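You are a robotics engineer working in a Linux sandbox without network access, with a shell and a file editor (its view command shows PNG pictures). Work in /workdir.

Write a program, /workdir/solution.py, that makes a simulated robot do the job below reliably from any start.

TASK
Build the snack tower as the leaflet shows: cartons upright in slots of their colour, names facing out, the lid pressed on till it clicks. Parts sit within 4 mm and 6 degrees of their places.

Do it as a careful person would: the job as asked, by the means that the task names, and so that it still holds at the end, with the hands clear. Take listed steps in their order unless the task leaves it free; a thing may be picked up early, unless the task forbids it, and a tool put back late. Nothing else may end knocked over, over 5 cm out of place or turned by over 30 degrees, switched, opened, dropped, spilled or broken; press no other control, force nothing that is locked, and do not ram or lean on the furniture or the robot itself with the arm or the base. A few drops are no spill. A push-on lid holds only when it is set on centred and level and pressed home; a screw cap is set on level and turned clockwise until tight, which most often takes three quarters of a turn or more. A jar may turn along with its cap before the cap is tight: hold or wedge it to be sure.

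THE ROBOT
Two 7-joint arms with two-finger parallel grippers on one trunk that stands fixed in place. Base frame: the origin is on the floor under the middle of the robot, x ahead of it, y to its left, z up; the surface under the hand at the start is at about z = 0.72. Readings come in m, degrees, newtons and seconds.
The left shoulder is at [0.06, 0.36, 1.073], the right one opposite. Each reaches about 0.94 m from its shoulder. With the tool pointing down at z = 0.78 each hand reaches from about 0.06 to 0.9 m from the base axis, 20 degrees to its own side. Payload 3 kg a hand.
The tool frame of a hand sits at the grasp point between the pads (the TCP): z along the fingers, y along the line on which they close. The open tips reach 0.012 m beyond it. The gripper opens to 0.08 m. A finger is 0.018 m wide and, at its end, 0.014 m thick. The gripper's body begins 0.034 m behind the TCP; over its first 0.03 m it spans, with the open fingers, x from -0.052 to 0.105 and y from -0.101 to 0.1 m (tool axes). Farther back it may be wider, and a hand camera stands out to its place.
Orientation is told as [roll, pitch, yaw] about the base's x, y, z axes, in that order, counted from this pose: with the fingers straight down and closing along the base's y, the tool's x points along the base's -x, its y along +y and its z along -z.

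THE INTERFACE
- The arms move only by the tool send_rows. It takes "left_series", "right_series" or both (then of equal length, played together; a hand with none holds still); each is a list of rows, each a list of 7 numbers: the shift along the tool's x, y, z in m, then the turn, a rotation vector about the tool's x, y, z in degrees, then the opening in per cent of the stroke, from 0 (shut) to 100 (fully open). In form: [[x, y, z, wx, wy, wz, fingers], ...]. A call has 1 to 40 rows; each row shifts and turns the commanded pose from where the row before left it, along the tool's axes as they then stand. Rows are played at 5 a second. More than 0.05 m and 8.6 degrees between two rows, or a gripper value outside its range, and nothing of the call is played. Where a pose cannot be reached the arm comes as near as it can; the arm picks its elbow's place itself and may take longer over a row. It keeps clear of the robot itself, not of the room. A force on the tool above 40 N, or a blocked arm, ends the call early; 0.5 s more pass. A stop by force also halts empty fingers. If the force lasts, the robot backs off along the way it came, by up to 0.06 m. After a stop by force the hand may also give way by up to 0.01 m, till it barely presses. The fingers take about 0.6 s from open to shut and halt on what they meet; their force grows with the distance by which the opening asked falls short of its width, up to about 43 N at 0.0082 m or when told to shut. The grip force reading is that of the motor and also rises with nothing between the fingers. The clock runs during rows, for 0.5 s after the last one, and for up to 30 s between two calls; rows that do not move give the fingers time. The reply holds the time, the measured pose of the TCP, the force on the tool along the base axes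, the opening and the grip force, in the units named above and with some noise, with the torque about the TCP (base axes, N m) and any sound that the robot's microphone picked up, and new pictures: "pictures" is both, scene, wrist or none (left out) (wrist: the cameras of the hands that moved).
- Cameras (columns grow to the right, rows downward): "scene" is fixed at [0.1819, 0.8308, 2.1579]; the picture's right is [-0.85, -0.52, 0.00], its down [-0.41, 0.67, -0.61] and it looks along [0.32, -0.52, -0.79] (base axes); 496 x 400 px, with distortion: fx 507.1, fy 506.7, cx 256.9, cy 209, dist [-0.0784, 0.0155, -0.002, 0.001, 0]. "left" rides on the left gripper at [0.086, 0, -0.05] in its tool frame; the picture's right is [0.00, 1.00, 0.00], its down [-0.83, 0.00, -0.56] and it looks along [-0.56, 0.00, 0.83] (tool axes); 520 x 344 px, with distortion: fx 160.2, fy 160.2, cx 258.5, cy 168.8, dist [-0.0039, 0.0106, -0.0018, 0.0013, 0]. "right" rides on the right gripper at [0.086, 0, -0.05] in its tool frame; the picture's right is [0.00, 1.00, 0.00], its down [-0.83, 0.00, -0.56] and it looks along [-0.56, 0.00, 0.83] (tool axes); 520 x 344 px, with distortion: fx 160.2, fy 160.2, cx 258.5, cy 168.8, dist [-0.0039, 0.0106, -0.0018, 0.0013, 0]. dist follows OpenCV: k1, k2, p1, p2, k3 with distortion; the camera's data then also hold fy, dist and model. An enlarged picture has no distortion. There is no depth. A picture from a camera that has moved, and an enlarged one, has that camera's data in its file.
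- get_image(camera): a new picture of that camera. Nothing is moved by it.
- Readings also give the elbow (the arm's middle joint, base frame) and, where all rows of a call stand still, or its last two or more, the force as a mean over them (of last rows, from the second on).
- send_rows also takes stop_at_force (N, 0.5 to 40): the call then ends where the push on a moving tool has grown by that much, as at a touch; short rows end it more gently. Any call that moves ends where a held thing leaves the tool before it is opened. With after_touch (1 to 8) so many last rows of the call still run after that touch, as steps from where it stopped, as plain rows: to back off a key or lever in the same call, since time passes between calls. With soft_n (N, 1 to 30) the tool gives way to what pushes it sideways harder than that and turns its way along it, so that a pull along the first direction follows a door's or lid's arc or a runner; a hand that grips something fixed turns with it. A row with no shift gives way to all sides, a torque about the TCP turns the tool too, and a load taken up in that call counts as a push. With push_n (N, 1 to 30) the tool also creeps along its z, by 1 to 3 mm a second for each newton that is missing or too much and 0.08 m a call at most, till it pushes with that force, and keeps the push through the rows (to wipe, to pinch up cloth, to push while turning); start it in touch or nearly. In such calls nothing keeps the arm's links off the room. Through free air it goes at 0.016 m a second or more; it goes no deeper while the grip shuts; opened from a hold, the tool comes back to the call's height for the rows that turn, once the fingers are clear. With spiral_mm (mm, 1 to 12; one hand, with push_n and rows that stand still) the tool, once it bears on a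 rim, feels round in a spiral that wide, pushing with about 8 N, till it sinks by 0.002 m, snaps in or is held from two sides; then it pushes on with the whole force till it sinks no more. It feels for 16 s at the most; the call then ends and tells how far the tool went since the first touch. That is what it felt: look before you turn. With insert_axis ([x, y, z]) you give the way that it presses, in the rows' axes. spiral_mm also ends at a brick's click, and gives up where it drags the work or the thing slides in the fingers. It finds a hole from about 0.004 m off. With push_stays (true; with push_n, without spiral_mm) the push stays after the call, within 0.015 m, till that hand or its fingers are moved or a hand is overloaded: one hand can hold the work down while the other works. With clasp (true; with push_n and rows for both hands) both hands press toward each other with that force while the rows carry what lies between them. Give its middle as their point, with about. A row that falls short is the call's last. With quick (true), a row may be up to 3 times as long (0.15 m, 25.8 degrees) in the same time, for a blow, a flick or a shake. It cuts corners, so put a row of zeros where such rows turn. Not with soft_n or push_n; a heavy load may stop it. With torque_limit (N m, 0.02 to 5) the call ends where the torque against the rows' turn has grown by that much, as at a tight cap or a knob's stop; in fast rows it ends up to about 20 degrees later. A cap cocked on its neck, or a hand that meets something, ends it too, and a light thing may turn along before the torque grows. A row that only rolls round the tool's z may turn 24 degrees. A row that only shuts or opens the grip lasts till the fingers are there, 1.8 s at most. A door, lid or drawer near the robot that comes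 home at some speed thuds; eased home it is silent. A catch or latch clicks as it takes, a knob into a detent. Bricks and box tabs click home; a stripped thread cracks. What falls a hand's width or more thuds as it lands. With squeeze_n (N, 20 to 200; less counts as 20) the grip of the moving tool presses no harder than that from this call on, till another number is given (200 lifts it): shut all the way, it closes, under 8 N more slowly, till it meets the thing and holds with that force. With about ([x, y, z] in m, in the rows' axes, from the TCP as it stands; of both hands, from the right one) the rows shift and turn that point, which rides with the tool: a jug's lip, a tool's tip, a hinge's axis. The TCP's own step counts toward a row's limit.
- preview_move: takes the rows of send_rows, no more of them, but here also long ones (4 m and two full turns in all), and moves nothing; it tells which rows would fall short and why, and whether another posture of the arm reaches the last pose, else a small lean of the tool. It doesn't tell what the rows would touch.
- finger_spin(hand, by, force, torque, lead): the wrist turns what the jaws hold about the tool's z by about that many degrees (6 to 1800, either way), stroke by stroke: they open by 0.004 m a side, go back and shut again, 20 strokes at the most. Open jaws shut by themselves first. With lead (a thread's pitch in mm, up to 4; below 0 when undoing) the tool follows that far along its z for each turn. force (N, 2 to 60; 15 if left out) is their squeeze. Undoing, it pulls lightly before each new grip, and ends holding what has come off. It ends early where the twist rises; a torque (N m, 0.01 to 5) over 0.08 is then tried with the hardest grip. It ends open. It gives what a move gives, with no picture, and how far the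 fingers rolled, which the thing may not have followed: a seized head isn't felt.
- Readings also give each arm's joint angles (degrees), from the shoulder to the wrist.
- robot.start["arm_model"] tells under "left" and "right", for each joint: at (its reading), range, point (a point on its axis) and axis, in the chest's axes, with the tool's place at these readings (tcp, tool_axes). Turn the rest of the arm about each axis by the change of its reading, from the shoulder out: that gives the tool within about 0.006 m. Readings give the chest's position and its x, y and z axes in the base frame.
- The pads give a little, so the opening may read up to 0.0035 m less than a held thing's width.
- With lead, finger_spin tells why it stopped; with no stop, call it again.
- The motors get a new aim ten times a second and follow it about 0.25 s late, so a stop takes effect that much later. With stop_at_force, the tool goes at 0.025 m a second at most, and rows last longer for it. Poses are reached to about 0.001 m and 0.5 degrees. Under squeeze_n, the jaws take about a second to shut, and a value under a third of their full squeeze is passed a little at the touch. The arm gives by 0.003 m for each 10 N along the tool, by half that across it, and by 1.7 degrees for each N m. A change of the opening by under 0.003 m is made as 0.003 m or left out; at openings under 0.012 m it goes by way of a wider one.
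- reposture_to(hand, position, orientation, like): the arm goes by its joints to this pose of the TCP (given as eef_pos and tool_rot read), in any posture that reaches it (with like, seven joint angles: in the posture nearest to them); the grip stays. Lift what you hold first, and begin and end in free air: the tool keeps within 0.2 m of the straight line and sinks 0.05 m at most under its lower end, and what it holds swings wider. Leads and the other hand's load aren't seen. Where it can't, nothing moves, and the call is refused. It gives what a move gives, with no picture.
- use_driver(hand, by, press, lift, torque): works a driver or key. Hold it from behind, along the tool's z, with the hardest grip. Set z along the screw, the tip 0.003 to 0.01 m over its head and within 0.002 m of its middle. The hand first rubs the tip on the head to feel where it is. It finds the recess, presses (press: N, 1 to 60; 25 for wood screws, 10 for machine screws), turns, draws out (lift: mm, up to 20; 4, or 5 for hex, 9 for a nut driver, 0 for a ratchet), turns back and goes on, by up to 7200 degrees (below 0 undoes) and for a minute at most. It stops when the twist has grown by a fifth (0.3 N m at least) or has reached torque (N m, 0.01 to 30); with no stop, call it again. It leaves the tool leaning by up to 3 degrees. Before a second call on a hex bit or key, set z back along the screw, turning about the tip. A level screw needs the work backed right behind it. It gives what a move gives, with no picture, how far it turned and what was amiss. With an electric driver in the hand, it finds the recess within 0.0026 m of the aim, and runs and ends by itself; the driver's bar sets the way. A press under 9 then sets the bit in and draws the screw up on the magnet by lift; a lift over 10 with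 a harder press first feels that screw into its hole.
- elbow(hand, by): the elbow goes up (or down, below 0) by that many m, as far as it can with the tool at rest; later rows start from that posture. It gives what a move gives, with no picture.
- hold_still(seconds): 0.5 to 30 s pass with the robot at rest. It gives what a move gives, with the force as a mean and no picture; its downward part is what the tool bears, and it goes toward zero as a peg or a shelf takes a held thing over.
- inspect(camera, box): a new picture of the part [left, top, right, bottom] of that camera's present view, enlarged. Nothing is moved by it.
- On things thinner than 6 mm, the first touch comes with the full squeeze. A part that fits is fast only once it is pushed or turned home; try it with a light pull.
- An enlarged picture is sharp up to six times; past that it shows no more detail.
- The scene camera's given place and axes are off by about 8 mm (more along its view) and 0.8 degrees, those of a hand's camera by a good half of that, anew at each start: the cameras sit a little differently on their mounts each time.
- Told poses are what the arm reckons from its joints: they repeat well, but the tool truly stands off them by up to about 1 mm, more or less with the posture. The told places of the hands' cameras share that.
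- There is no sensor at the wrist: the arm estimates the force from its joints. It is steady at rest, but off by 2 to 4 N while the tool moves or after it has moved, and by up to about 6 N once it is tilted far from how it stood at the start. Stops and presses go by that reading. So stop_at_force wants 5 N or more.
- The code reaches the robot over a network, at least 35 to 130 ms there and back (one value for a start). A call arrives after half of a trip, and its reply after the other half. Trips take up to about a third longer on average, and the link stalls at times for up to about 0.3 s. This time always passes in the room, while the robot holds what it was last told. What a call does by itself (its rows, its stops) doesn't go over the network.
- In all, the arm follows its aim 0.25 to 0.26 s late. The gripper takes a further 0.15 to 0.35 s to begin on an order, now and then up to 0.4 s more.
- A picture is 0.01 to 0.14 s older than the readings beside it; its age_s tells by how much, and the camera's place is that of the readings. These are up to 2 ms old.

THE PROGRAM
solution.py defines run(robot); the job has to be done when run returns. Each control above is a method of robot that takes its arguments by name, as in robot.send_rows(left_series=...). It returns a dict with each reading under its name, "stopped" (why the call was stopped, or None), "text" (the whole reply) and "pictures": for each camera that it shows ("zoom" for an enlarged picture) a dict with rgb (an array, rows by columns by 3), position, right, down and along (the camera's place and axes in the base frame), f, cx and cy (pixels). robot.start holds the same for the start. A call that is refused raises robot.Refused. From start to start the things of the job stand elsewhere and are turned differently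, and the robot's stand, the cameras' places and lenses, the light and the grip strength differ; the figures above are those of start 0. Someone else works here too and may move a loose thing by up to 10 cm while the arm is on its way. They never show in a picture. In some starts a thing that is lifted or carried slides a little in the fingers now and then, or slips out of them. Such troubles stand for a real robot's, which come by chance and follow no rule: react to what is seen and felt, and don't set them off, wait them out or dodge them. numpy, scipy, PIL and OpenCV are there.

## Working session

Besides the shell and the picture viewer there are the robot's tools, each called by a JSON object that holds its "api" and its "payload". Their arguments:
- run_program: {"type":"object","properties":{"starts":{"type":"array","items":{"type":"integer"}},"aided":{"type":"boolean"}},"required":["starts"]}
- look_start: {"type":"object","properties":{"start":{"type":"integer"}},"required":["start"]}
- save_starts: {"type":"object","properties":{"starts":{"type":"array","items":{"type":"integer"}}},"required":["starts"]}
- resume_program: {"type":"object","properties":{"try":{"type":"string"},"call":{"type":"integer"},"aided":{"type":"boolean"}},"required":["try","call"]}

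Start 0 reads:
clock: 0.0
left_eef_pos: [0.5391, 0.242, 1.0191]
left_tool_rot: [0.0, 0.0, 0.0]
left_ft_force: [0.0, 0.0, 0.0]
left_ft_torque: [0.0, 0.0, 0.0]
left_finger_gap: 0.08
left_grasp_force: 0.1
left_joint angles: [7.9, -5.6, 5.9, 133.3, 0.7, 52.4, 13.3]
left_elbow: [0.109, 0.3451, 1.3959]
right_eef_pos: [0.5773, -0.2629, 0.9988]
right_tool_rot: [0.0, 0.0, 0.0]
right_ft_force: [0.0, 0.0, 0.0]
right_ft_torque: [0.0, 0.0, 0.0]
right_finger_gap: 0.08
right_grasp_force: 0.1
right_joint angles: [5.8, 1.3, 4.8, 128.3, -0.2, 50.4, 10.7]
right_elbow: [0.148, -0.3439, 1.3868]
chest position: [0.0003, -0.0004, 1.0729]
chest axes: [[1.0, 0.0004, 0.0], [-0.0004, 1.0, 0.0], [0.0, 0.0, 1.0]]
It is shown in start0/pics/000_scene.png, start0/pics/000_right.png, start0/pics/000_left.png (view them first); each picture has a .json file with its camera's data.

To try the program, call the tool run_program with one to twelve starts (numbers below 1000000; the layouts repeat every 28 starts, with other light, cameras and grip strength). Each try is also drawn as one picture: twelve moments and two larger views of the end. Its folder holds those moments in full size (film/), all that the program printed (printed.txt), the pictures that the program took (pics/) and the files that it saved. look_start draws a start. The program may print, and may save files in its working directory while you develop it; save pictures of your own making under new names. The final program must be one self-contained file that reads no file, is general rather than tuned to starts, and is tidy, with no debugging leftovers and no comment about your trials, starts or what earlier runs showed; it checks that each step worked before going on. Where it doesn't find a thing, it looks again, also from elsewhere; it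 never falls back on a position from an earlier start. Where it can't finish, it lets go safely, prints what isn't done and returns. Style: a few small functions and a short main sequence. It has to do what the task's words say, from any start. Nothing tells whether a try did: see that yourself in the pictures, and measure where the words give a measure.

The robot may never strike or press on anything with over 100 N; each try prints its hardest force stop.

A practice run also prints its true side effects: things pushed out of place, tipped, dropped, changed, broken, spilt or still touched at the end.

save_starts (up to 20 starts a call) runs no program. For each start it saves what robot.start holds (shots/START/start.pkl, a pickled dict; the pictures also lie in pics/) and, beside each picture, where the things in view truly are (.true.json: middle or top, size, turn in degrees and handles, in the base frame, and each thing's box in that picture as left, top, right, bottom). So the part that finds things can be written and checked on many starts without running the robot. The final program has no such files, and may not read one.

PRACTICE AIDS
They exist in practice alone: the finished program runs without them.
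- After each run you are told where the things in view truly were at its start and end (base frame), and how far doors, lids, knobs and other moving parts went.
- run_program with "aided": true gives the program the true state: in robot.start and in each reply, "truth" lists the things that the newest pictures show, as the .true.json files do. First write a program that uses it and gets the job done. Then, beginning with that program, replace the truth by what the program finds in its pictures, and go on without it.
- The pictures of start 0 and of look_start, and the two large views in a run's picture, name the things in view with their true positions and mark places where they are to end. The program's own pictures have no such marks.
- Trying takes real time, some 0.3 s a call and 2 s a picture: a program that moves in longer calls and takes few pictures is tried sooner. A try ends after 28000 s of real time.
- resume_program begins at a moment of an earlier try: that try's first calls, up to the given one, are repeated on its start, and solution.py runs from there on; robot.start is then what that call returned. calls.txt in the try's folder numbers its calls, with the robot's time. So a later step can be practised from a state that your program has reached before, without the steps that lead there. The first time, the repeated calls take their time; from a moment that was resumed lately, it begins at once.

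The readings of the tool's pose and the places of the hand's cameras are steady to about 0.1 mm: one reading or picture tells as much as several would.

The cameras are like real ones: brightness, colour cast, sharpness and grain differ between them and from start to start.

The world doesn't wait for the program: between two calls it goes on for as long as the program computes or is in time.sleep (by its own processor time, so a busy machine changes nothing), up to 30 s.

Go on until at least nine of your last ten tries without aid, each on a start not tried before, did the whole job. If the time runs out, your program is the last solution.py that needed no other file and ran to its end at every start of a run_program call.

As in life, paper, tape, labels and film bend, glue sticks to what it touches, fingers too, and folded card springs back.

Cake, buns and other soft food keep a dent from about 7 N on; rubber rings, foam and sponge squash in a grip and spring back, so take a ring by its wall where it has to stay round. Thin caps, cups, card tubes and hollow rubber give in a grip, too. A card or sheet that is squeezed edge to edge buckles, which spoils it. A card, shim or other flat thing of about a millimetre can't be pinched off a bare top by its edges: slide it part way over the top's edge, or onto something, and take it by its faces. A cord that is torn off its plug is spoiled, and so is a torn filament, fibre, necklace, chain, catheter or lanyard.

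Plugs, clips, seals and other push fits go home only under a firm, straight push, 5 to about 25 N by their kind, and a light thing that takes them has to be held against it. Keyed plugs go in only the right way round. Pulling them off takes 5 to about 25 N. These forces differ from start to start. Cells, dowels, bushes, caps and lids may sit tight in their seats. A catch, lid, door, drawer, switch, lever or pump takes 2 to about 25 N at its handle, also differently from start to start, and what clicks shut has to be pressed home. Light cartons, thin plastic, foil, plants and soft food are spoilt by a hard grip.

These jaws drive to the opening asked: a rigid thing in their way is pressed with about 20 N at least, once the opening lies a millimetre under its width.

```bash
cd /workdir; ls -laR . | head -50; cat start0/pics/*.json; nproc; free -g; python3 -c "import sys,numpy,scipy,cv2,PIL;print(sys.version,numpy.__version__,scipy.__version__,cv2.__version__,PIL.__version__)"
```

```text
.:
total 16
drwxr-xr-x  4 agent agent 4096 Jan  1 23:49 .
drwxr-xr-x 22 root  root  4096 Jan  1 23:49 ..
drwxr-xr-x  2 agent agent 4096 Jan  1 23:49 pics
drwxr-xr-x  3 agent agent 4096 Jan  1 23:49 start0

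./pics:
total 8
drwxr-xr-x 2 agent agent 4096 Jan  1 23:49 .
drwxr-xr-x 4 agent agent 4096 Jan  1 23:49 ..

./start0:
total 12
drwxr-xr-x 3 agent agent 4096 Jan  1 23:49 .
drwxr-xr-x 4 agent agent 4096 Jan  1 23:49 ..
drwxr-xr-x 2 agent agent 4096 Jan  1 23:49 pics

./start0/pics:
total 912
drwxr-xr-x 2 agent agent   4096 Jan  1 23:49 .
drwxr-xr-x 3 agent agent   4096 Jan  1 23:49 ..
-rw-r--r-- 1 agent agent    276 Jan  1  1970 000_left.json
-rw-r--r-- 1 agent agent 280999 Jan  1  1970 000_left.png
-rw-r--r-- 1 agent agent    277 Jan  1  1970 000_right.json
-rw-r--r-- 1 agent agent 286557 Jan  1  1970 000_right.png
-rw-r--r-- 1 agent agent    276 Jan  1  1970 000_scene.json
-rw-r--r-- 1 agent agent 341266 Jan  1  1970 000_scene.png
{"position": [0.4544, 0.2417, 1.0707], "right": [0.0005, 1.0, -0.0003], "down": [0.8278, -0.0002, 0.5609], "along": [0.5609, -0.0005, -0.8279], "f": 160.2, "cx": 258.5, "cy": 168.8, "fy": 160.2, "dist": [-0.0039, 0.0106, -0.0018, 0.0013, 0], "model": "radial", "age_s": 0.106}{"position": [0.4912, -0.2633, 1.0489], "right": [-0.0001, 1.0, -0.0012], "down": [0.8276, 0.0008, 0.5614], "along": [0.5614, -0.0009, -0.8276], "f": 160.2, "cx": 258.5, "cy": 168.8, "fy": 160.2, "dist": [-0.0039, 0.0106, -0.0018, 0.0013, 0], "model": "radial", "age_s": 0.099}{"position": [0.1819, 0.8308, 2.1579], "right": [-0.8527, -0.5224, 0.0], "down": [-0.4122, 0.6729, -0.6142], "along": [0.3208, -0.5237, -0.7892], "f": 507.1, "cx": 256.9, "cy": 209.0, "fy": 506.7, "dist": [-0.0784, 0.0155, -0.002, 0.001, 0], "model": "radial", "age_s": 0.093}2
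               total        used        free      shared  buff/cache   available
Mem:               3           0           3           0           0           3
Swap:              0           0           0
3.13.15 (main, Aug  5 2026, 12:25:43) [GCC 15.3.0] 2.3.5 1.16.1 4.12.0 12.3.0
```

View /workdir/start0/pics/000_scene.png

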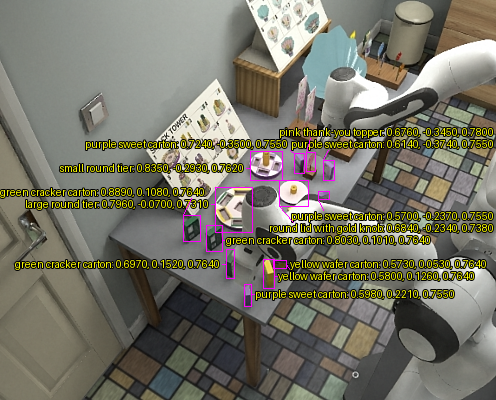

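View /workdir/start0/pics/000_right.png

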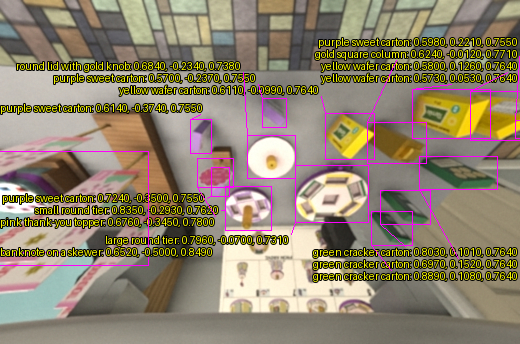

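View /workdir/start0/pics/000_left.png

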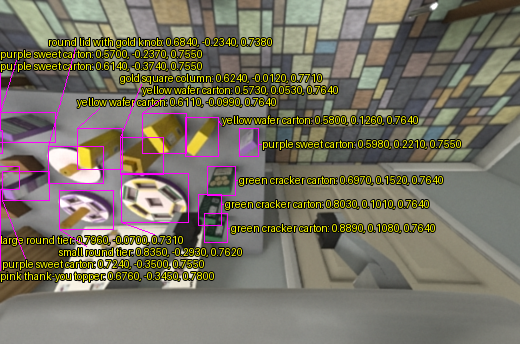

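{"api": "save_starts", "payload": {"starts": [0,1,2,3,4,5,6,7,8,9,10,11,12,13]}}

```text
shots/0: start.pkl, pics/000_scene.true.json, pics/000_right.true.json, pics/000_left.true.json
shots/1: start.pkl, pics/000_scene.true.json, pics/000_right.true.json, pics/000_left.true.json
shots/2: start.pkl, pics/000_scene.true.json, pics/000_right.true.json, pics/000_left.true.json
shots/3: start.pkl, pics/000_scene.true.json, pics/000_right.true.json, pics/000_left.true.json
shots/4: start.pkl, pics/000_scene.true.json, pics/000_right.true.json, pics/000_left.true.json
shots/5: start.pkl, pics/000_scene.true.json, pics/000_right.true.json, pics/000_left.true.json
shots/6: start.pkl, pics/000_scene.true.json, pics/000_right.true.json, pics/000_left.true.json
shots/7: start.pkl, pics/000_scene.true.json, pics/000_right.true.json, pics/000_left.true.json
shots/8: start.pkl, pics/000_scene.true.json, pics/000_right.true.json, pics/000_left.true.json
shots/9: start.pkl, pics/000_scene.true.json, pics/000_right.true.json, pics/000_left.true.json
shots/10: start.pkl, pics/000_scene.true.json, pics/000_right.true.json, pics/000_left.true.json
shots/11: start.pkl, pics/000_scene.true.json, pics/000_right.true.json, pics/000_left.true.json
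shots/12: start.pkl, pics/000_scene.true.json, pics/000_right.true.json, pics/000_left.true.json
shots/13: start.pkl, pics/000_scene.true.json, pics/000_right.true.json, pics/000_left.true.json
```

```bash
cd /workdir; cat > solution.py <<'E'
def run(robot):
    s=robot.start
    print(s.keys())
    print(s['text'])
    print(s.get('truth'))
    print(s['arm_model'])
    r=robot.inspect(camera='scene',box=[140,70,270,200])
    print(r['text'])
    r=robot.inspect(camera='scene',box=[170,130,350,310])
    r=robot.inspect(camera='right',box=[210,220,390,330])
    r=robot.inspect(camera='scene',box=[230,0,340,90])
E
```

```text
(no output)
```

{"api": "run_program", "payload": {"starts": [0], "aided": true}}

```text
start 0: the program ran to its end; ended at 0 s after 4 calls; force stops 0; side effects: none; picture: runs/002_start0/film.png
truly, at the start (base frame, m): large round tier middle [0.796, -0.07, 0.731], turned -90.0 degrees; yellow wafer carton middle [0.611, -0.099, 0.764], turned -27.0 degrees; green cracker carton middle [0.803, 0.101, 0.764], turned 75.0 degrees; yellow wafer carton middle [0.573, 0.053, 0.764], turned 17.0 degrees; green cracker carton middle [0.697, 0.152, 0.764], turned -85.0 degrees; yellow wafer carton middle [0.58, 0.126, 0.764], turned 138.0 degrees; green cracker carton middle [0.889, 0.108, 0.764], turned 76.0 degrees; gold square column middle [0.624, -0.012, 0.771], turned 75.0 degrees; small round tier middle [0.835, -0.293, 0.762], turned -76.0 degrees; purple sweet carton middle [0.598, 0.221, 0.755], turned 129.0 degrees; purple sweet carton middle [0.614, -0.374, 0.755], turned -19.0 degrees; purple sweet carton middle [0.57, -0.237, 0.755], turned -124.0 degrees; purple sweet carton middle [0.724, -0.35, 0.755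], turned 150.0 degrees; pink thank-you topper middle [0.676, -0.345, 0.78], turned -90.0 degrees; round lid with gold knob middle [0.684, -0.234, 0.738], turned -94.0 degrees; banknote on a skewer middle [0.652, -0.5, 0.849], turned -90.0 degrees
truly, at the end (base frame, m): large round tier middle [0.796, -0.07, 0.731], turned -90.0 degrees; yellow wafer carton middle [0.611, -0.099, 0.764], turned -27.0 degrees; green cracker carton middle [0.803, 0.101, 0.764], turned 75.0 degrees; yellow wafer carton middle [0.573, 0.053, 0.764], turned 17.0 degrees; green cracker carton middle [0.697, 0.152, 0.764], turned -85.0 degrees; yellow wafer carton middle [0.58, 0.126, 0.764], turned 138.0 degrees; green cracker carton middle [0.889, 0.108, 0.764], turned 76.0 degrees; gold square column middle [0.624, -0.012, 0.771], turned 75.0 degrees; small round tier middle [0.835, -0.293, 0.762], turned -76.0 degrees; purple sweet carton middle [0.598, 0.221, 0.755], turned 129.0 degrees; purple sweet carton middle [0.614, -0.374, 0.755], turned -19.0 degrees; purple sweet carton middle [0.57, -0.237, 0.755], turned -124.0 degrees; purple sweet carton middle [0.724, -0.35, 0.755], turned 150.0 degrees; pink thank-you topper middle [0.676, -0.345, 0.78], turned -90.0 degrees; round lid with gold knob middle [0.684, -0.234, 0.738], turned -94.0 degrees; banknote on a skewer middle [0.652, -0.5, 0.849], turned -90.0 degrees
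038, 0.016, 0.07], 'yaw': 129.0, 'tilt': 0, 'foot_top_z': [0.72, 0.79]}, {'name': 'purple sweet carton', 'centre': [0.614, -0.374, 0.755], 'size': [0.038, 0.016, 0.07], 'yaw': -19.0, 'tilt': 0, 'foot_top_z': [0.72, 0.79]}, {'name': 'purple sweet carton', 'centre': [0.57, -0.237, 0.755], 'size': [0.038, 0.016, 0.07], 'yaw': -124.0, 'tilt': 0, 'foot_top_z': [0.72, 0.79]}, {'name': 'purple sweet carton', 'centre': [0.724, -0.35, 0.755], 'size': [0.038, 0.016, 0.07], 'yaw': 150.0, 'tilt': 0, 'foot_top_z': [0.72, 0.79]}, {'name': 'pink thank-you topper', 'centre': [0.676, -0.345, 0.78], 'size': [0.062, 0.005, 0.109], 'yaw': -90.0, 'tilt': 1, 'foot_top_z': [0.726, 0.835]}, {'name': 'round lid with gold knob', 'centre': [0.684, -0.234, 0.738], 'size': [0.108, 0.108, 0.036], 'yaw': -94.0, 'tilt': 0, 'foot_top_z': [0.72, 0.756]}, {'name': 'banknote on a skewer', 'centre': [0.652, -0.5, 0.849], 'size': [0.065, 0.004, 0.246], 'yaw': -90.0, 'tilt': 1, 'foot_top_z': [0.726, 0.972]}]
{'left': {'at': [7.9, -5.61, 5.87, 133.25, 0.73, 52.37, 13.29], 'range': [[-164.0, 164.0], [-99.0, 99.0], [-164.0, 164.0], [6.0, 174.0], [-164.0, 164.0], [-33.0, 179.0], [-209.0, 119.0]], 'point': [[0.06, 0.36, 0.0], [0.06, 0.36, 0.0], [0.0294, 0.3642, 0.3145], [0.1092, 0.3447, 0.3225], [0.4538, 0.2621, 0.1531], [0.4538, 0.2621, 0.1531], [0.5393, 0.2419, 0.046]], 'axis': [[0.0, 0.0, -1.0], [0.1375, 0.9905, 0.0], [0.0968, -0.0134, -0.9952], [0.2376, 0.9713, 0.01], [-0.7703, 0.1821, 0.6112], [0.2301, 0.9732, 0.0], [0.0008, -0.0001, 1.0]], 'slides': [False, False, False, False, False, False, False], 'tcp': [0.5393, 0.2419, -0.054], 'tool_axes': [[-1.0, 0.0002, 0.0008], [0.0002, 1.0, 0.0001], [-0.0008, 0.0001, -1.0]]}, 'right': {'at': [5.83, 1.33, 4.78, 128.27, -0.17, 50.42, 10.7], 'range': [[-164.0, 164.0],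 [-99.0, 99.0], [-164.0, 164.0], [6.0, 174.0], [-164.0, 164.0], [-33.0, 179.0], [-209.0, 119.0]], 'point': [[0.06, -0.36, 0.0], [0.06, -0.36, 0.0], [0.0673, -0.3593, 0.3159], [0.1483, -0.3441, 0.314], [0.4908, -0.2796, 0.1328], [0.4908, -0.2796, 0.1328], [0.5772, -0.2632, 0.0258]], 'axis': [[0.0, 0.0, 1.0], [-0.1016, 0.9948, 0.0], [0.023, 0.0024, 0.9997], [-0.1841, 0.9829, 0.0019], [0.7572, 0.1431, -0.6374], [-0.186, 0.9826, -0.0004], [-0.0002, -0.0004, -1.0]], 'slides': [False, False, False, False, False, False, False], 'tcp': [0.5772, -0.2633, -0.0742], 'tool_axes': [[-1.0, -0.0003, 0.0002], [-0.0003, 1.0, -0.0004], [-0.0002, -0.0004, -1.0]]}}
3.00 times; it has an f, cx and cy of its own
```

```bash
cd /workdir; ls -R runs shots/0; head -c 5000 runs/002_start0/printed.txt; echo; cat shots/0/pics/000_scene.true.json; cat runs/002_start0/calls.txt
```

```text
runs:
002_start0

runs/002_start0:
calls.txt
film
film.png
pics
printed.txt
solution.py

runs/002_start0/film:
00_0s.png
01_0s.png
02_0s.png
03_0s.png
04_0s.png
05_0s.png
06_0s.png
07_0s.png
08_0s.png
09_0s.png
10_0s.png
11_0s.png

runs/002_start0/pics:
000_left.json
000_left.png
000_right.json
000_right.png
000_scene.json
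000_scene.png
001_zoom.json
001_zoom.png
002_zoom.json
002_zoom.png
003_zoom.json
003_zoom.png
004_zoom.json
004_zoom.png

shots/0:
pics
start.pkl

shots/0/pics:
000_left.json
000_left.png
000_left.true.json
000_right.json
000_right.png
000_right.true.json
000_scene.json
000_scene.png
000_scene.true.json
dict_keys(['stopped', 'text', 'clock', 'left_eef_pos', 'left_tool_rot', 'left_ft_force', 'left_ft_torque', 'left_finger_gap', 'left_grasp_force', 'left_joint angles', 'left_elbow', 'right_eef_pos', 'right_tool_rot', 'right_ft_force', 'right_ft_torque', 'right_finger_gap', 'right_grasp_force', 'right_joint angles', 'right_elbow', 'chest position', 'chest axes', 'truth', 'pictures', 'arm_model'])
clock: 0.0
left_eef_pos: [0.5391, 0.242, 1.0191]
left_tool_rot: [0.0, 0.0, 0.0]
left_ft_force: [0.0, 0.0, 0.0]
left_ft_torque: [0.0, 0.0, 0.0]
left_finger_gap: 0.08
left_grasp_force: 0.1
left_joint angles: [7.9, -5.6, 5.9, 133.3, 0.7, 52.4, 13.3]
left_elbow: [0.109, 0.3451, 1.3959]
right_eef_pos: [0.5773, -0.2629, 0.9988]
right_tool_rot: [0.0, 0.0, 0.0]
right_ft_force: [0.0, 0.0, 0.0]
right_ft_torque: [0.0, 0.0, 0.0]
right_finger_gap: 0.08
right_grasp_force: 0.1
right_joint angles: [5.8, 1.3, 4.8, 128.3, -0.2, 50.4, 10.7]
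right_elbow: [0.148, -0.3439, 1.3868]
chest position: [0.0003, -0.0004, 1.0729]
chest axes: [[1.0, 0.0004, 0.0], [-0.0004, 1.0, 0.0], [0.0, 0.0, 1.0]]
[{'name': 'large round tier', 'centre': [0.796, -0.07, 0.731], 'size': [0.181, 0.201, 0.022], 'yaw': -90.0, 'tilt': 0, 'foot_top_z': [0.72, 0.742]}, {'name': 'yellow wafer carton', 'centre': [0.611, -0.099, 0.764], 'size': [0.052, 0.02, 0.088], 'yaw': -27.0, 'tilt': 0, 'foot_top_z': [0.72, 0.808]}, {'name': 'green cracker carton', 'centre': [0.803, 0.101, 0.764], 'size': [0.052, 0.02, 0.088], 'yaw': 75.0, 'tilt': 0, 'foot_top_z': [0.72, 0.808]}, {'name': 'yellow wafer carton', 'centre': [0.573, 0.053, 0.764], 'size': [0.052, 0.02, 0.088], 'yaw': 17.0, 'tilt': 0, 'foot_top_z': [0.72, 0.808]}, {'name': 'green cracker carton', 'centre': [0.697, 0.152, 0.764], 'size': [0.052, 0.02, 0.088], 'yaw': -85.0, 'tilt': 0, 'foot_top_z': [0.72, 0.808]}, {'name': 'yellow wafer carton', 'centre': [0.58, 0.126, 0.764], 'size': [0.052, 0.02, 0.088], 'yaw': 138.0, 'tilt': 0, 'foot_top_z': [0.72, 0.808]}, {'name': 'green cracker carton', 'centre': [0.889, 0.108, 0.764], 'size': [0.052, 0.02, 0.088], 'yaw': 76.0, 'tilt': 0, 'foot_top_z': [0.72, 0.808]}, {'name': 'gold square column', 'centre': [0.624, -0.012, 0.771], 'size': [0.036, 0.036, 0.103], 'yaw': 75.0, 'tilt': 0, 'foot_top_z': [0.72, 0.823]}, {'name': 'small round tier', 'centre': [0.835, -0.293, 0.762], 'size': [0.122, 0.124, 0.085], 'yaw': -76.0, 'tilt': 0, 'foot_top_z': [0.72, 0.805]}, {'name': 'purple sweet carton', 'centre': [0.598, 0.221, 0.755], 'size': [0.038, 0.016, 0.07], 'yaw': 129.0, 'tilt': 0, 'foot_top_z': [0.72, 0.79]}, {'name': 'purple sweet carton', 'centre': [0.614, -0.374, 0.755], 'size': [0.038, 0.016, 0.07], 'yaw': -19.0, 'tilt': 0, 'foot_top_z': [0.72, 0.79]}, {'name':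 'purple sweet carton', 'centre': [0.57, -0.237, 0.755], 'size': [0.038, 0.016, 0.07], 'yaw': -124.0, 'tilt': 0, 'foot_top_z': [0.72, 0.79]}, {'name': 'purple sweet carton', 'centre': [0.724, -0.35, 0.755], 'size': [0.038, 0.016, 0.07], 'yaw': 150.0, 'tilt': 0, 'foot_top_z': [0.72, 0.79]}, {'name': 'pink thank-you topper', 'centre': [0.676, -0.345, 0.78], 'size': [0.062, 0.005, 0.109], 'yaw': -90.0, 'tilt': 1, 'foot_top_z': [0.726, 0.835]}, {'name': 'round lid with gold knob', 'centre': [0.684, -0.234, 0.738], 'size': [0.108, 0.108, 0.036], 'yaw': -94.0, 'tilt': 0, 'foot_top_z': [0.72, 0.756]}, {'name': 'banknote on a skewer', 'centre': [0.652, -0.5, 0.849], 'size': [0.065, 0.004, 0.246], 'yaw': -90.0, 'tilt': 1, 'foot_top_z': [0.726, 0.972]}]
{'left': {'at': [7.9, -5.61, 5.87, 133.25, 0.73, 52.37, 13.29], 'range': [[-164.0, 164.0], [-99.0, 99.0], [-164.0, 164.0], [6.0, 174.0], [-164.0, 164.0], [-33.0, 179.0], [-209.0, 119.0]], 'point': [[0.06, 0.36, 0.0], [0.06, 0.36, 0.0], [0.0294, 0.3642, 0.3145], [0.1092, 0.3447, 0.3225], [0.4538, 0.2621, 0.1531], [0.4538, 0.2621, 0.1531], [0.5393, 0.2419, 0.046]], 'axis': [[0.0, 0.0, -1.0], [0.1375, 0.9905, 0.0], [0.0968, -0.0134, -0.9952], [0.2376, 0.9713, 0.01], [-0.7703, 0.1821, 0.6112], [0.2301, 0.9732, 0.0], [0.0008, -0.0001, 1.0]], 'slides': [False, False, False, False, False, False, False], 'tcp': [0.5393, 0.2419, -0.054], 'tool_axes': [[-1.0, 0.0002, 0.0008], [0.0002, 1.0, 0.0001], [-0.0008, 0.0001, -1.0]]}, 'right': {'at': [5.83, 1.33, 4.78, 128.27, -0.17, 50.42, 10.7], 'range': [[-164.0, 164.0], [-99.0, 99.0], [-164.0, 164.0], [6.0, 174.0], [-164.0, 164.0], [-33.0, 179.0], [-209.0, 119.0]], 'point': [[0.06, -0.36, 0.0], [0.06, -0.36, 0.0], [0.0673, -0.3593, 0.3159], [0.1483, -0.3441, 0.314], [0.4908, -0.2796, 0.1328], [0.4908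, -0.2796, 0.1328], [0.5772, -0.2632, 0.0258]], 'axis': [[0.0, 0.0, 1.0], [-0.1016, 0.9948, 0.0], [0.023, 0.0024, 0.9997], [-0.1841, 0.9829, 0.0019], [0.7572, 0.1431, -0.6374], [-0.186, 0.9826, -0.0004], [-0.0002, -0.0004, -1.0]], 'slides': [False, False, False, False, False, False, False], 'tcp': [0.5772, -0.2633, -0.0742], 'tool_axes': [[-1.0, -0.0003, 0.0002], [-0.0003, 1.0, -0.0004], [-0.0002, -0.0004, -1.0]]}}
3.00 times; it has an f, cx and cy of its own
{"time_s": 0.0, "things": [{"name": "large round tier", "centre": [0.796, -0.07, 0.731], "size": [0.181, 0.201, 0.022], "yaw": -90.0, "tilt": 0, "foot_top_z": [0.72, 0.742], "box": [215, 187, 252, 232]}, {"name": "yellow wafer carton", "centre": [0.611, -0.099, 0.764], "size": [0.052, 0.02, 0.088], "yaw": -27.0, "tilt": 0, "foot_top_z": [0.72, 0.808]}, {"name": "green cracker carton", "centre": [0.803, 0.101, 0.764], "size": [0.052, 0.02, 0.088], "yaw": 75.0, "tilt": 0, "foot_top_z": [0.72, 0.808], "box": [206, 225, 222, 251]}, {"name": "yellow wafer carton", "centre": [0.573, 0.053, 0.764], "size": [0.052, 0.02, 0.088], "yaw": 17.0, "tilt": 0, "foot_top_z": [0.72, 0.808], "box": [273, 260, 286, 268]}, {"name": "green cracker carton", "centre": [0.697, 0.152, 0.764], "size": [0.052, 0.02, 0.088], "yaw": -85.0, "tilt": 0, "foot_top_z": [0.72, 0.808], "box": [226, 249, 234, 278]}, {"name": "yellow wafer carton", "centre": [0.58, 0.126, 0.764], "size": [0.052, 0.02, 0.088], "yaw": 138.0, "tilt": 0, "foot_top_z": [0.72, 0.808], "box": [263, 259, 274, 288]}, {"name": "green cracker carton", "centre": [0.889, 0.108, 0.764], "size": [0.052, 0.02, 0.088], "yaw": 76.0, "tilt": 0, "foot_top_z": [0.72, 0.808], "box": [183, 215, 200, 241]}, {"name": "gold square column", "centre": [0.624, -0.012, 0.771], "size": [0.036, 0.036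, 0.103], "yaw": 75.0, "tilt": 0, "foot_top_z": [0.72, 0.823]}, {"name": "small round tier", "centre": [0.835, -0.293, 0.762], "size": [0.122, 0.124, 0.085], "yaw": -76.0, "tilt": 0, "foot_top_z": [0.72, 0.805], "box": [250, 151, 282, 180]}, {"name": "purple sweet carton", "centre": [0.598, 0.221, 0.755], "size": [0.038, 0.016, 0.07], "yaw": 129.0, "tilt": 0, "foot_top_z": [0.72, 0.79], "box": [244, 284, 251, 306]}, {"name": "purple sweet carton", "centre": [0.614, -0.374, 0.755], "size": [0.038, 0.016, 0.07], "yaw": -19.0, "tilt": 0, "foot_top_z": [0.72, 0.79], "box": [323, 160, 334, 180]}, {"name": "purple sweet carton", "centre": [0.57, -0.237, 0.755], "size": [0.038, 0.016, 0.07], "yaw": -124.0, "tilt": 0, "foot_top_z": [0.72, 0.79], "box": [318, 191, 329, 199]}, {"name": "purple sweet carton", "centre": [0.724, -0.35, 0.755], "size": [0.038, 0.016, 0.07], "yaw": 150.0, "tilt": 0, "foot_top_z": [0.72, 0.79], "box": [294, 153, 304, 173]}, {"name": "pink thank-you topper", "centre": [0.676, -0.345, 0.78], "size": [0.062, 0.005, 0.109], "yaw": -90.0, "tilt": 1, "foot_top_z": [0.726, 0.835], "box": [306, 152, 315, 171]}, {"name": "round lid with gold knob", "centre": [0.684, -0.234, 0.738], "size": [0.108, 0.108, 0.036], "yaw": -94.0, "tilt": 0, "foot_top_z": [0.72, 0.756], "box": [279, 180, 308, 206]}, {"name": "banknote on a skewer", "centre": [0.652, -0.5, 0.849], "size": [0.065, 0.004, 0.246], "yaw": -90.0, "tilt": 1, "foot_top_z": [0.726, 0.972]}]}1 0.1 s inspect
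2 0.1 s inspect
3 0.2 s inspect
4 0.2 s inspect
```

View /workdir/runs/002_start0/pics/001_zoom.png

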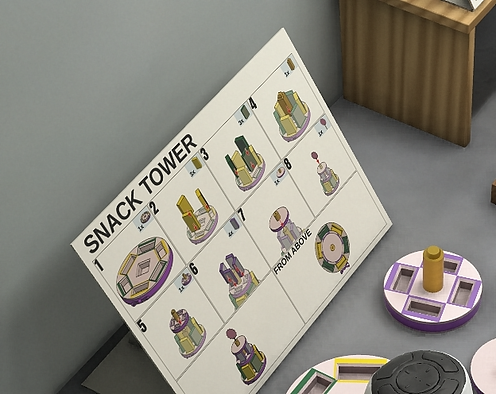

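View /workdir/runs/002_start0/pics/002_zoom.png

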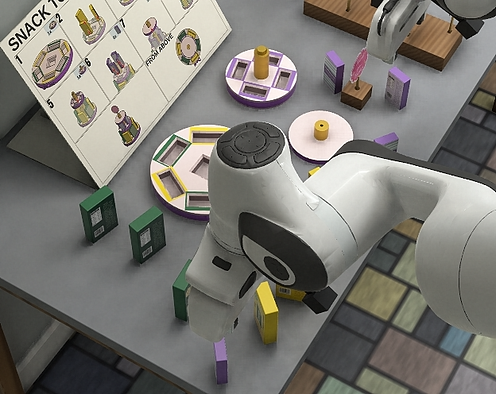

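View /workdir/runs/002_start0/pics/003_zoom.png

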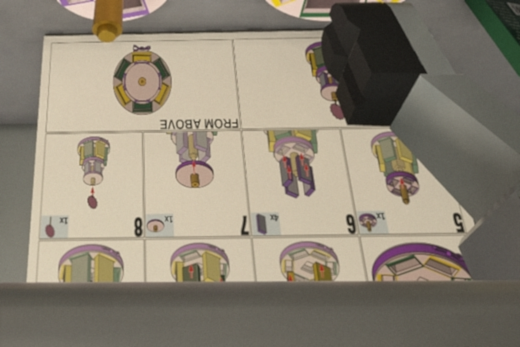

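View /workdir/runs/002_start0/film.png

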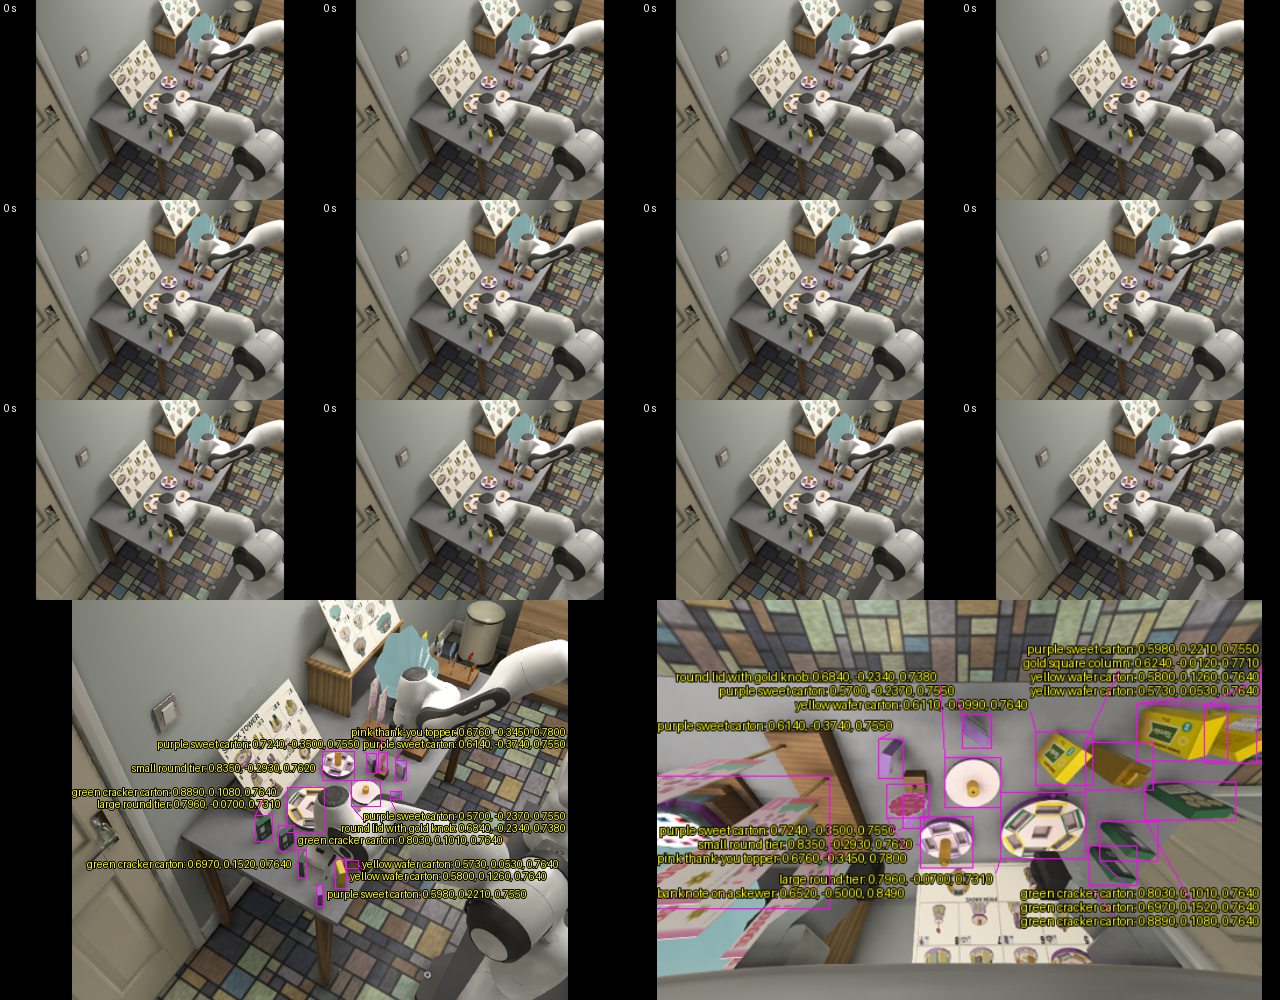

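```bash
cd /workdir; cat > mont.py <<'E'
import sys,cv2,numpy as np
def mont(files,out,cols,scale=1.0):
    ims=[cv2.imread(f) for f in files]
    h=max(i.shape[0] for i in ims);w=max(i.shape[1] for i in ims)
    rows=(len(ims)+cols-1)//cols
    M=np.zeros((rows*h,cols*w,3),np.uint8)
    for k,i in enumerate(ims):
        M[(k//cols)*h:(k//cols)*h+i.shape[0],(k%cols)*w:(k%cols)*w+i.shape[1]]=i
    if scale!=1: M=cv2.resize(M,None,fx=scale,fy=scale,interpolation=cv2.INTER_AREA if scale<1 else cv2.INTER_CUBIC)
    cv2.imwrite(out,M)
if __name__=='__main__':
    mont(sys.argv[4:],sys.argv[1],int(sys.argv[2]),float(sys.argv[3]))
E
mkdir -p v; python3 mont.py v/a.png 4 1 shots/{1,2,3,4,5,6,7,8,9,10,11,12}/pics/000_scene.png
python3 - <<'E'
import json,pickle
for s in range(14):
    T={}
    for c in ['scene','left','right']:
        for t in json.load(open(f'shots/{s}/pics/000_{c}.true.json'))['things']:
            T[(t['name'],tuple(t['centre']))]=t
    st=pickle.load(open(f'shots/{s}/start.pkl','rb'))
    print('---',s,st['left_eef_pos'],st['right_eef_pos'],st['pictures']['scene']['position'],st['chest position'])
    for k in sorted(T):
        t=T[k];print('  ',t['name'],t['centre'],t['size'],t['yaw'],t['foot_top_z'])
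    if s>3:break
E
```

```text
--- 0 [0.5391, 0.242, 1.0191] [0.5773, -0.2629, 0.9988] [0.1819 0.8308 2.1579] [0.0003, -0.0004, 1.0729]
   banknote on a skewer [0.652, -0.5, 0.849] [0.065, 0.004, 0.246] -90.0 [0.726, 0.972]
   gold square column [0.624, -0.012, 0.771] [0.036, 0.036, 0.103] 75.0 [0.72, 0.823]
   green cracker carton [0.697, 0.152, 0.764] [0.052, 0.02, 0.088] -85.0 [0.72, 0.808]
   green cracker carton [0.803, 0.101, 0.764] [0.052, 0.02, 0.088] 75.0 [0.72, 0.808]
   green cracker carton [0.889, 0.108, 0.764] [0.052, 0.02, 0.088] 76.0 [0.72, 0.808]
   large round tier [0.796, -0.07, 0.731] [0.181, 0.201, 0.022] -90.0 [0.72, 0.742]
   pink thank-you topper [0.676, -0.345, 0.78] [0.062, 0.005, 0.109] -90.0 [0.726, 0.835]
   purple sweet carton [0.57, -0.237, 0.755] [0.038, 0.016, 0.07] -124.0 [0.72, 0.79]
   purple sweet carton [0.598, 0.221, 0.755] [0.038, 0.016, 0.07] 129.0 [0.72, 0.79]
   purple sweet carton [0.614, -0.374, 0.755] [0.038, 0.016, 0.07] -19.0 [0.72, 0.79]
   purple sweet carton [0.724, -0.35, 0.755] [0.038, 0.016, 0.07] 150.0 [0.72, 0.79]
   round lid with gold knob [0.684, -0.234, 0.738] [0.108, 0.108, 0.036] -94.0 [0.72, 0.756]
   small round tier [0.835, -0.293, 0.762] [0.122, 0.124, 0.085] -76.0 [0.72, 0.805]
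   yellow wafer carton [0.573, 0.053, 0.764] [0.052, 0.02, 0.088] 17.0 [0.72, 0.808]
   yellow wafer carton [0.58, 0.126, 0.764] [0.052, 0.02, 0.088] 138.0 [0.72, 0.808]
   yellow wafer carton [0.611, -0.099, 0.764] [0.052, 0.02, 0.088] -27.0 [0.72, 0.808]
--- 1 [0.6309, 0.1768, 1.0416] [0.575, -0.3987, 1.0191] [0.369  0.9423 1.5374] [0.0001, 0.0, 1.0732]
   banknote on a skewer [0.652, -0.45, 0.849] [0.065, 0.004, 0.246] -90.0 [0.726, 0.972]
   gold square column [0.897, 0.137, 0.771] [0.036, 0.036, 0.103] 105.0 [0.72, 0.823]
   green cracker carton [0.601, 0.002, 0.764] [0.052, 0.02, 0.088] -66.0 [0.72, 0.808]
   green cracker carton [0.737, 0.132, 0.764] [0.052, 0.02, 0.088] 175.0 [0.72, 0.808]
   green cracker carton [0.838, 0.265, 0.764] [0.052, 0.02, 0.088] -73.0 [0.72, 0.808]
   large round tier [0.796, -0.02, 0.731] [0.181, 0.201, 0.022] -90.0 [0.72, 0.742]
   pink thank-you topper [0.676, -0.295, 0.78] [0.062, 0.005, 0.109] -90.0 [0.726, 0.835]
   purple sweet carton [0.599, -0.347, 0.755] [0.038, 0.016, 0.07] -70.0 [0.72, 0.79]
   purple sweet carton [0.647, -0.084, 0.755] [0.038, 0.016, 0.07] -34.0 [0.72, 0.79]
   purple sweet carton [0.673, -0.388, 0.755] [0.038, 0.016, 0.07] 166.0 [0.72, 0.79]
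   purple sweet carton [0.732, -0.173, 0.755] [0.038, 0.016, 0.07] 62.0 [0.72, 0.79]
   round lid with gold knob [0.629, -0.177, 0.738] [0.108, 0.108, 0.036] -89.0 [0.72, 0.756]
   small round tier [0.827, -0.316, 0.762] [0.122, 0.124, 0.085] -85.0 [0.72, 0.805]
   yellow wafer carton [0.667, 0.19, 0.764] [0.052, 0.02, 0.088] 92.0 [0.72, 0.808]
   yellow wafer carton [0.719, 0.256, 0.764] [0.052, 0.02, 0.088] -145.0 [0.72, 0.808]
   yellow wafer carton [0.784, 0.208, 0.764] [0.052, 0.02, 0.088] -120.0 [0.72, 0.808]
--- 2 [0.5251, 0.2679, 1.0519] [0.6103, -0.2381, 0.9813] [0.4023 0.5929 1.472 ] [0.0, 0.0, 1.0731]
   banknote on a skewer [0.602, -0.35, 0.849] [0.065, 0.004, 0.246] -90.0 [0.726, 0.972]
   gold square column [0.828, 0.235, 0.771] [0.036, 0.036, 0.103] -19.0 [0.72, 0.823]
   green cracker carton [0.53, 0.341, 0.764] [0.052, 0.02, 0.088] 26.0 [0.72, 0.808]
   green cracker carton [0.572, 0.167, 0.764] [0.052, 0.02, 0.088] 21.0 [0.72, 0.808]
   green cracker carton [0.627, 0.307, 0.764] [0.052, 0.02, 0.088] -132.0 [0.72, 0.808]
   large round tier [0.746, 0.08, 0.731] [0.181, 0.201, 0.022] -90.0 [0.72, 0.742]
   pink thank-you topper [0.626, -0.195, 0.78] [0.062, 0.005, 0.109] -90.0 [0.726, 0.835]
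   purple sweet carton [0.509, 0.1, 0.755] [0.038, 0.016, 0.07] -175.0 [0.72, 0.79]
   purple sweet carton [0.553, 0.022, 0.755] [0.038, 0.016, 0.07] 14.0 [0.72, 0.79]
   purple sweet carton [0.611, -0.276, 0.755] [0.038, 0.016, 0.07] -110.0 [0.72, 0.79]
   purple sweet carton [0.789, -0.051, 0.755] [0.038, 0.016, 0.07] 172.0 [0.72, 0.79]
   round lid with gold knob [0.597, -0.077, 0.738] [0.108, 0.108, 0.036] -90.0 [0.72, 0.756]
   small round tier [0.77, -0.149, 0.762] [0.122, 0.124, 0.085] -10.0 [0.72, 0.805]
   yellow wafer carton [0.607, 0.223, 0.764] [0.052, 0.02, 0.088] -1.0 [0.72, 0.808]
   yellow wafer carton [0.691, 0.209, 0.764] [0.052, 0.02, 0.088] -2.0 [0.72, 0.808]
   yellow wafer carton [0.784, 0.317, 0.764] [0.052, 0.02, 0.088] 124.0 [0.72, 0.808]
--- 3 [0.5649, 0.1776, 1.0534] [0.3304, -0.6809, 0.98] [ 0.3884 -0.9163  1.5638] [0.0, -0.0, 1.0731]
   banknote on a skewer [0.542, -0.595, 0.849] [0.065, 0.004, 0.246] -90.0 [0.726, 0.972]
   gold square column [0.609, -0.19, 0.771] [0.036, 0.036, 0.103] -107.0 [0.72, 0.823]
   green cracker carton [0.583, 0.05, 0.764] [0.052, 0.02, 0.088] 101.0 [0.72, 0.808]
   green cracker carton [0.649, 0.103, 0.764] [0.052, 0.02, 0.088] 68.0 [0.72, 0.808]
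   green cracker carton [0.894, 0.102, 0.764] [0.052, 0.02, 0.088] 62.0 [0.72, 0.808]
   large round tier [0.755, -0.103, 0.731] [0.181, 0.201, 0.022] -3.0 [0.72, 0.742]
   pink thank-you topper [0.626, -0.395, 0.78] [0.062, 0.005, 0.109] -90.0 [0.726, 0.835]
   purple sweet carton [0.669, -0.428, 0.755] [0.038, 0.016, 0.07] -46.0 [0.72, 0.79]
   purple sweet carton [0.741, -0.253, 0.755] [0.038, 0.016, 0.07] -25.0 [0.72, 0.79]
   purple sweet carton [0.807, -0.241, 0.755] [0.038, 0.016, 0.07] -22.0 [0.72, 0.79]
   purple sweet carton [0.809, -0.298, 0.755] [0.038, 0.016, 0.07] -166.0 [0.72, 0.79]
   round lid with gold knob [0.607, -0.288, 0.738] [0.108, 0.108, 0.036] -90.0 [0.72, 0.756]
   small round tier [0.79, -0.41, 0.762] [0.122, 0.124, 0.085] 165.0 [0.72, 0.805]
   yellow wafer carton [0.577, 0.124, 0.764] [0.052, 0.02, 0.088] -70.0 [0.72, 0.808]
   yellow wafer carton [0.599, -0.109, 0.764] [0.052, 0.02, 0.088] 38.0 [0.72, 0.808]
   yellow wafer carton [0.802, 0.049, 0.764] [0.052, 0.02, 0.088] -63.0 [0.72, 0.808]
--- 4 [0.6236, 0.2487, 1.0116] [0.5426, -0.2382, 1.0609] [ 0.0599 -0.5816  1.469 ] [-0.0, 0.0002, 1.0729]
   banknote on a skewer [0.552, -0.5, 0.849] [0.065, 0.004, 0.246] -90.0 [0.726, 0.972]
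   gold square column [0.561, 0.019, 0.771] [0.036, 0.036, 0.103] 69.0 [0.72, 0.823]
   green cracker carton [0.481, -0.162, 0.764] [0.052, 0.02, 0.088] -50.0 [0.72, 0.808]
   green cracker carton [0.587, 0.091, 0.764] [0.052, 0.02, 0.088] 175.0 [0.72, 0.808]
   green cracker carton [0.759, 0.113, 0.764] [0.052, 0.02, 0.088] 47.0 [0.72, 0.808]
   large round tier [0.708, -0.036, 0.731] [0.181, 0.201, 0.022] -92.0 [0.72, 0.742]
   pink thank-you topper [0.576, -0.346, 0.78] [0.062, 0.005, 0.109] -90.0 [0.726, 0.835]
   purple sweet carton [0.48, -0.325, 0.755] [0.038, 0.016, 0.07] -119.0 [0.72, 0.79]
   purple sweet carton [0.487, -0.087, 0.755] [0.038, 0.016, 0.07] 100.0 [0.72, 0.79]
   purple sweet carton [0.614, -0.299, 0.755] [0.038, 0.016, 0.07] -76.0 [0.72, 0.79]
   purple sweet carton [0.669, -0.426, 0.755] [0.038, 0.016, 0.07] -13.0 [0.72, 0.79]
   round lid with gold knob [0.578, -0.205, 0.738] [0.108, 0.108, 0.036] -91.0 [0.72, 0.756]
   small round tier [0.728, -0.294, 0.762] [0.122, 0.124, 0.085] -70.0 [0.72, 0.805]
   yellow wafer carton [0.478, 0.121, 0.764] [0.052, 0.02, 0.088] 83.0 [0.72, 0.808]
   yellow wafer carton [0.492, 0.225, 0.764] [0.052, 0.02, 0.088] 22.0 [0.72, 0.808]
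   yellow wafer carton [0.602, 0.165, 0.764] [0.052, 0.02, 0.088] 45.0 [0.72, 0.808]
```

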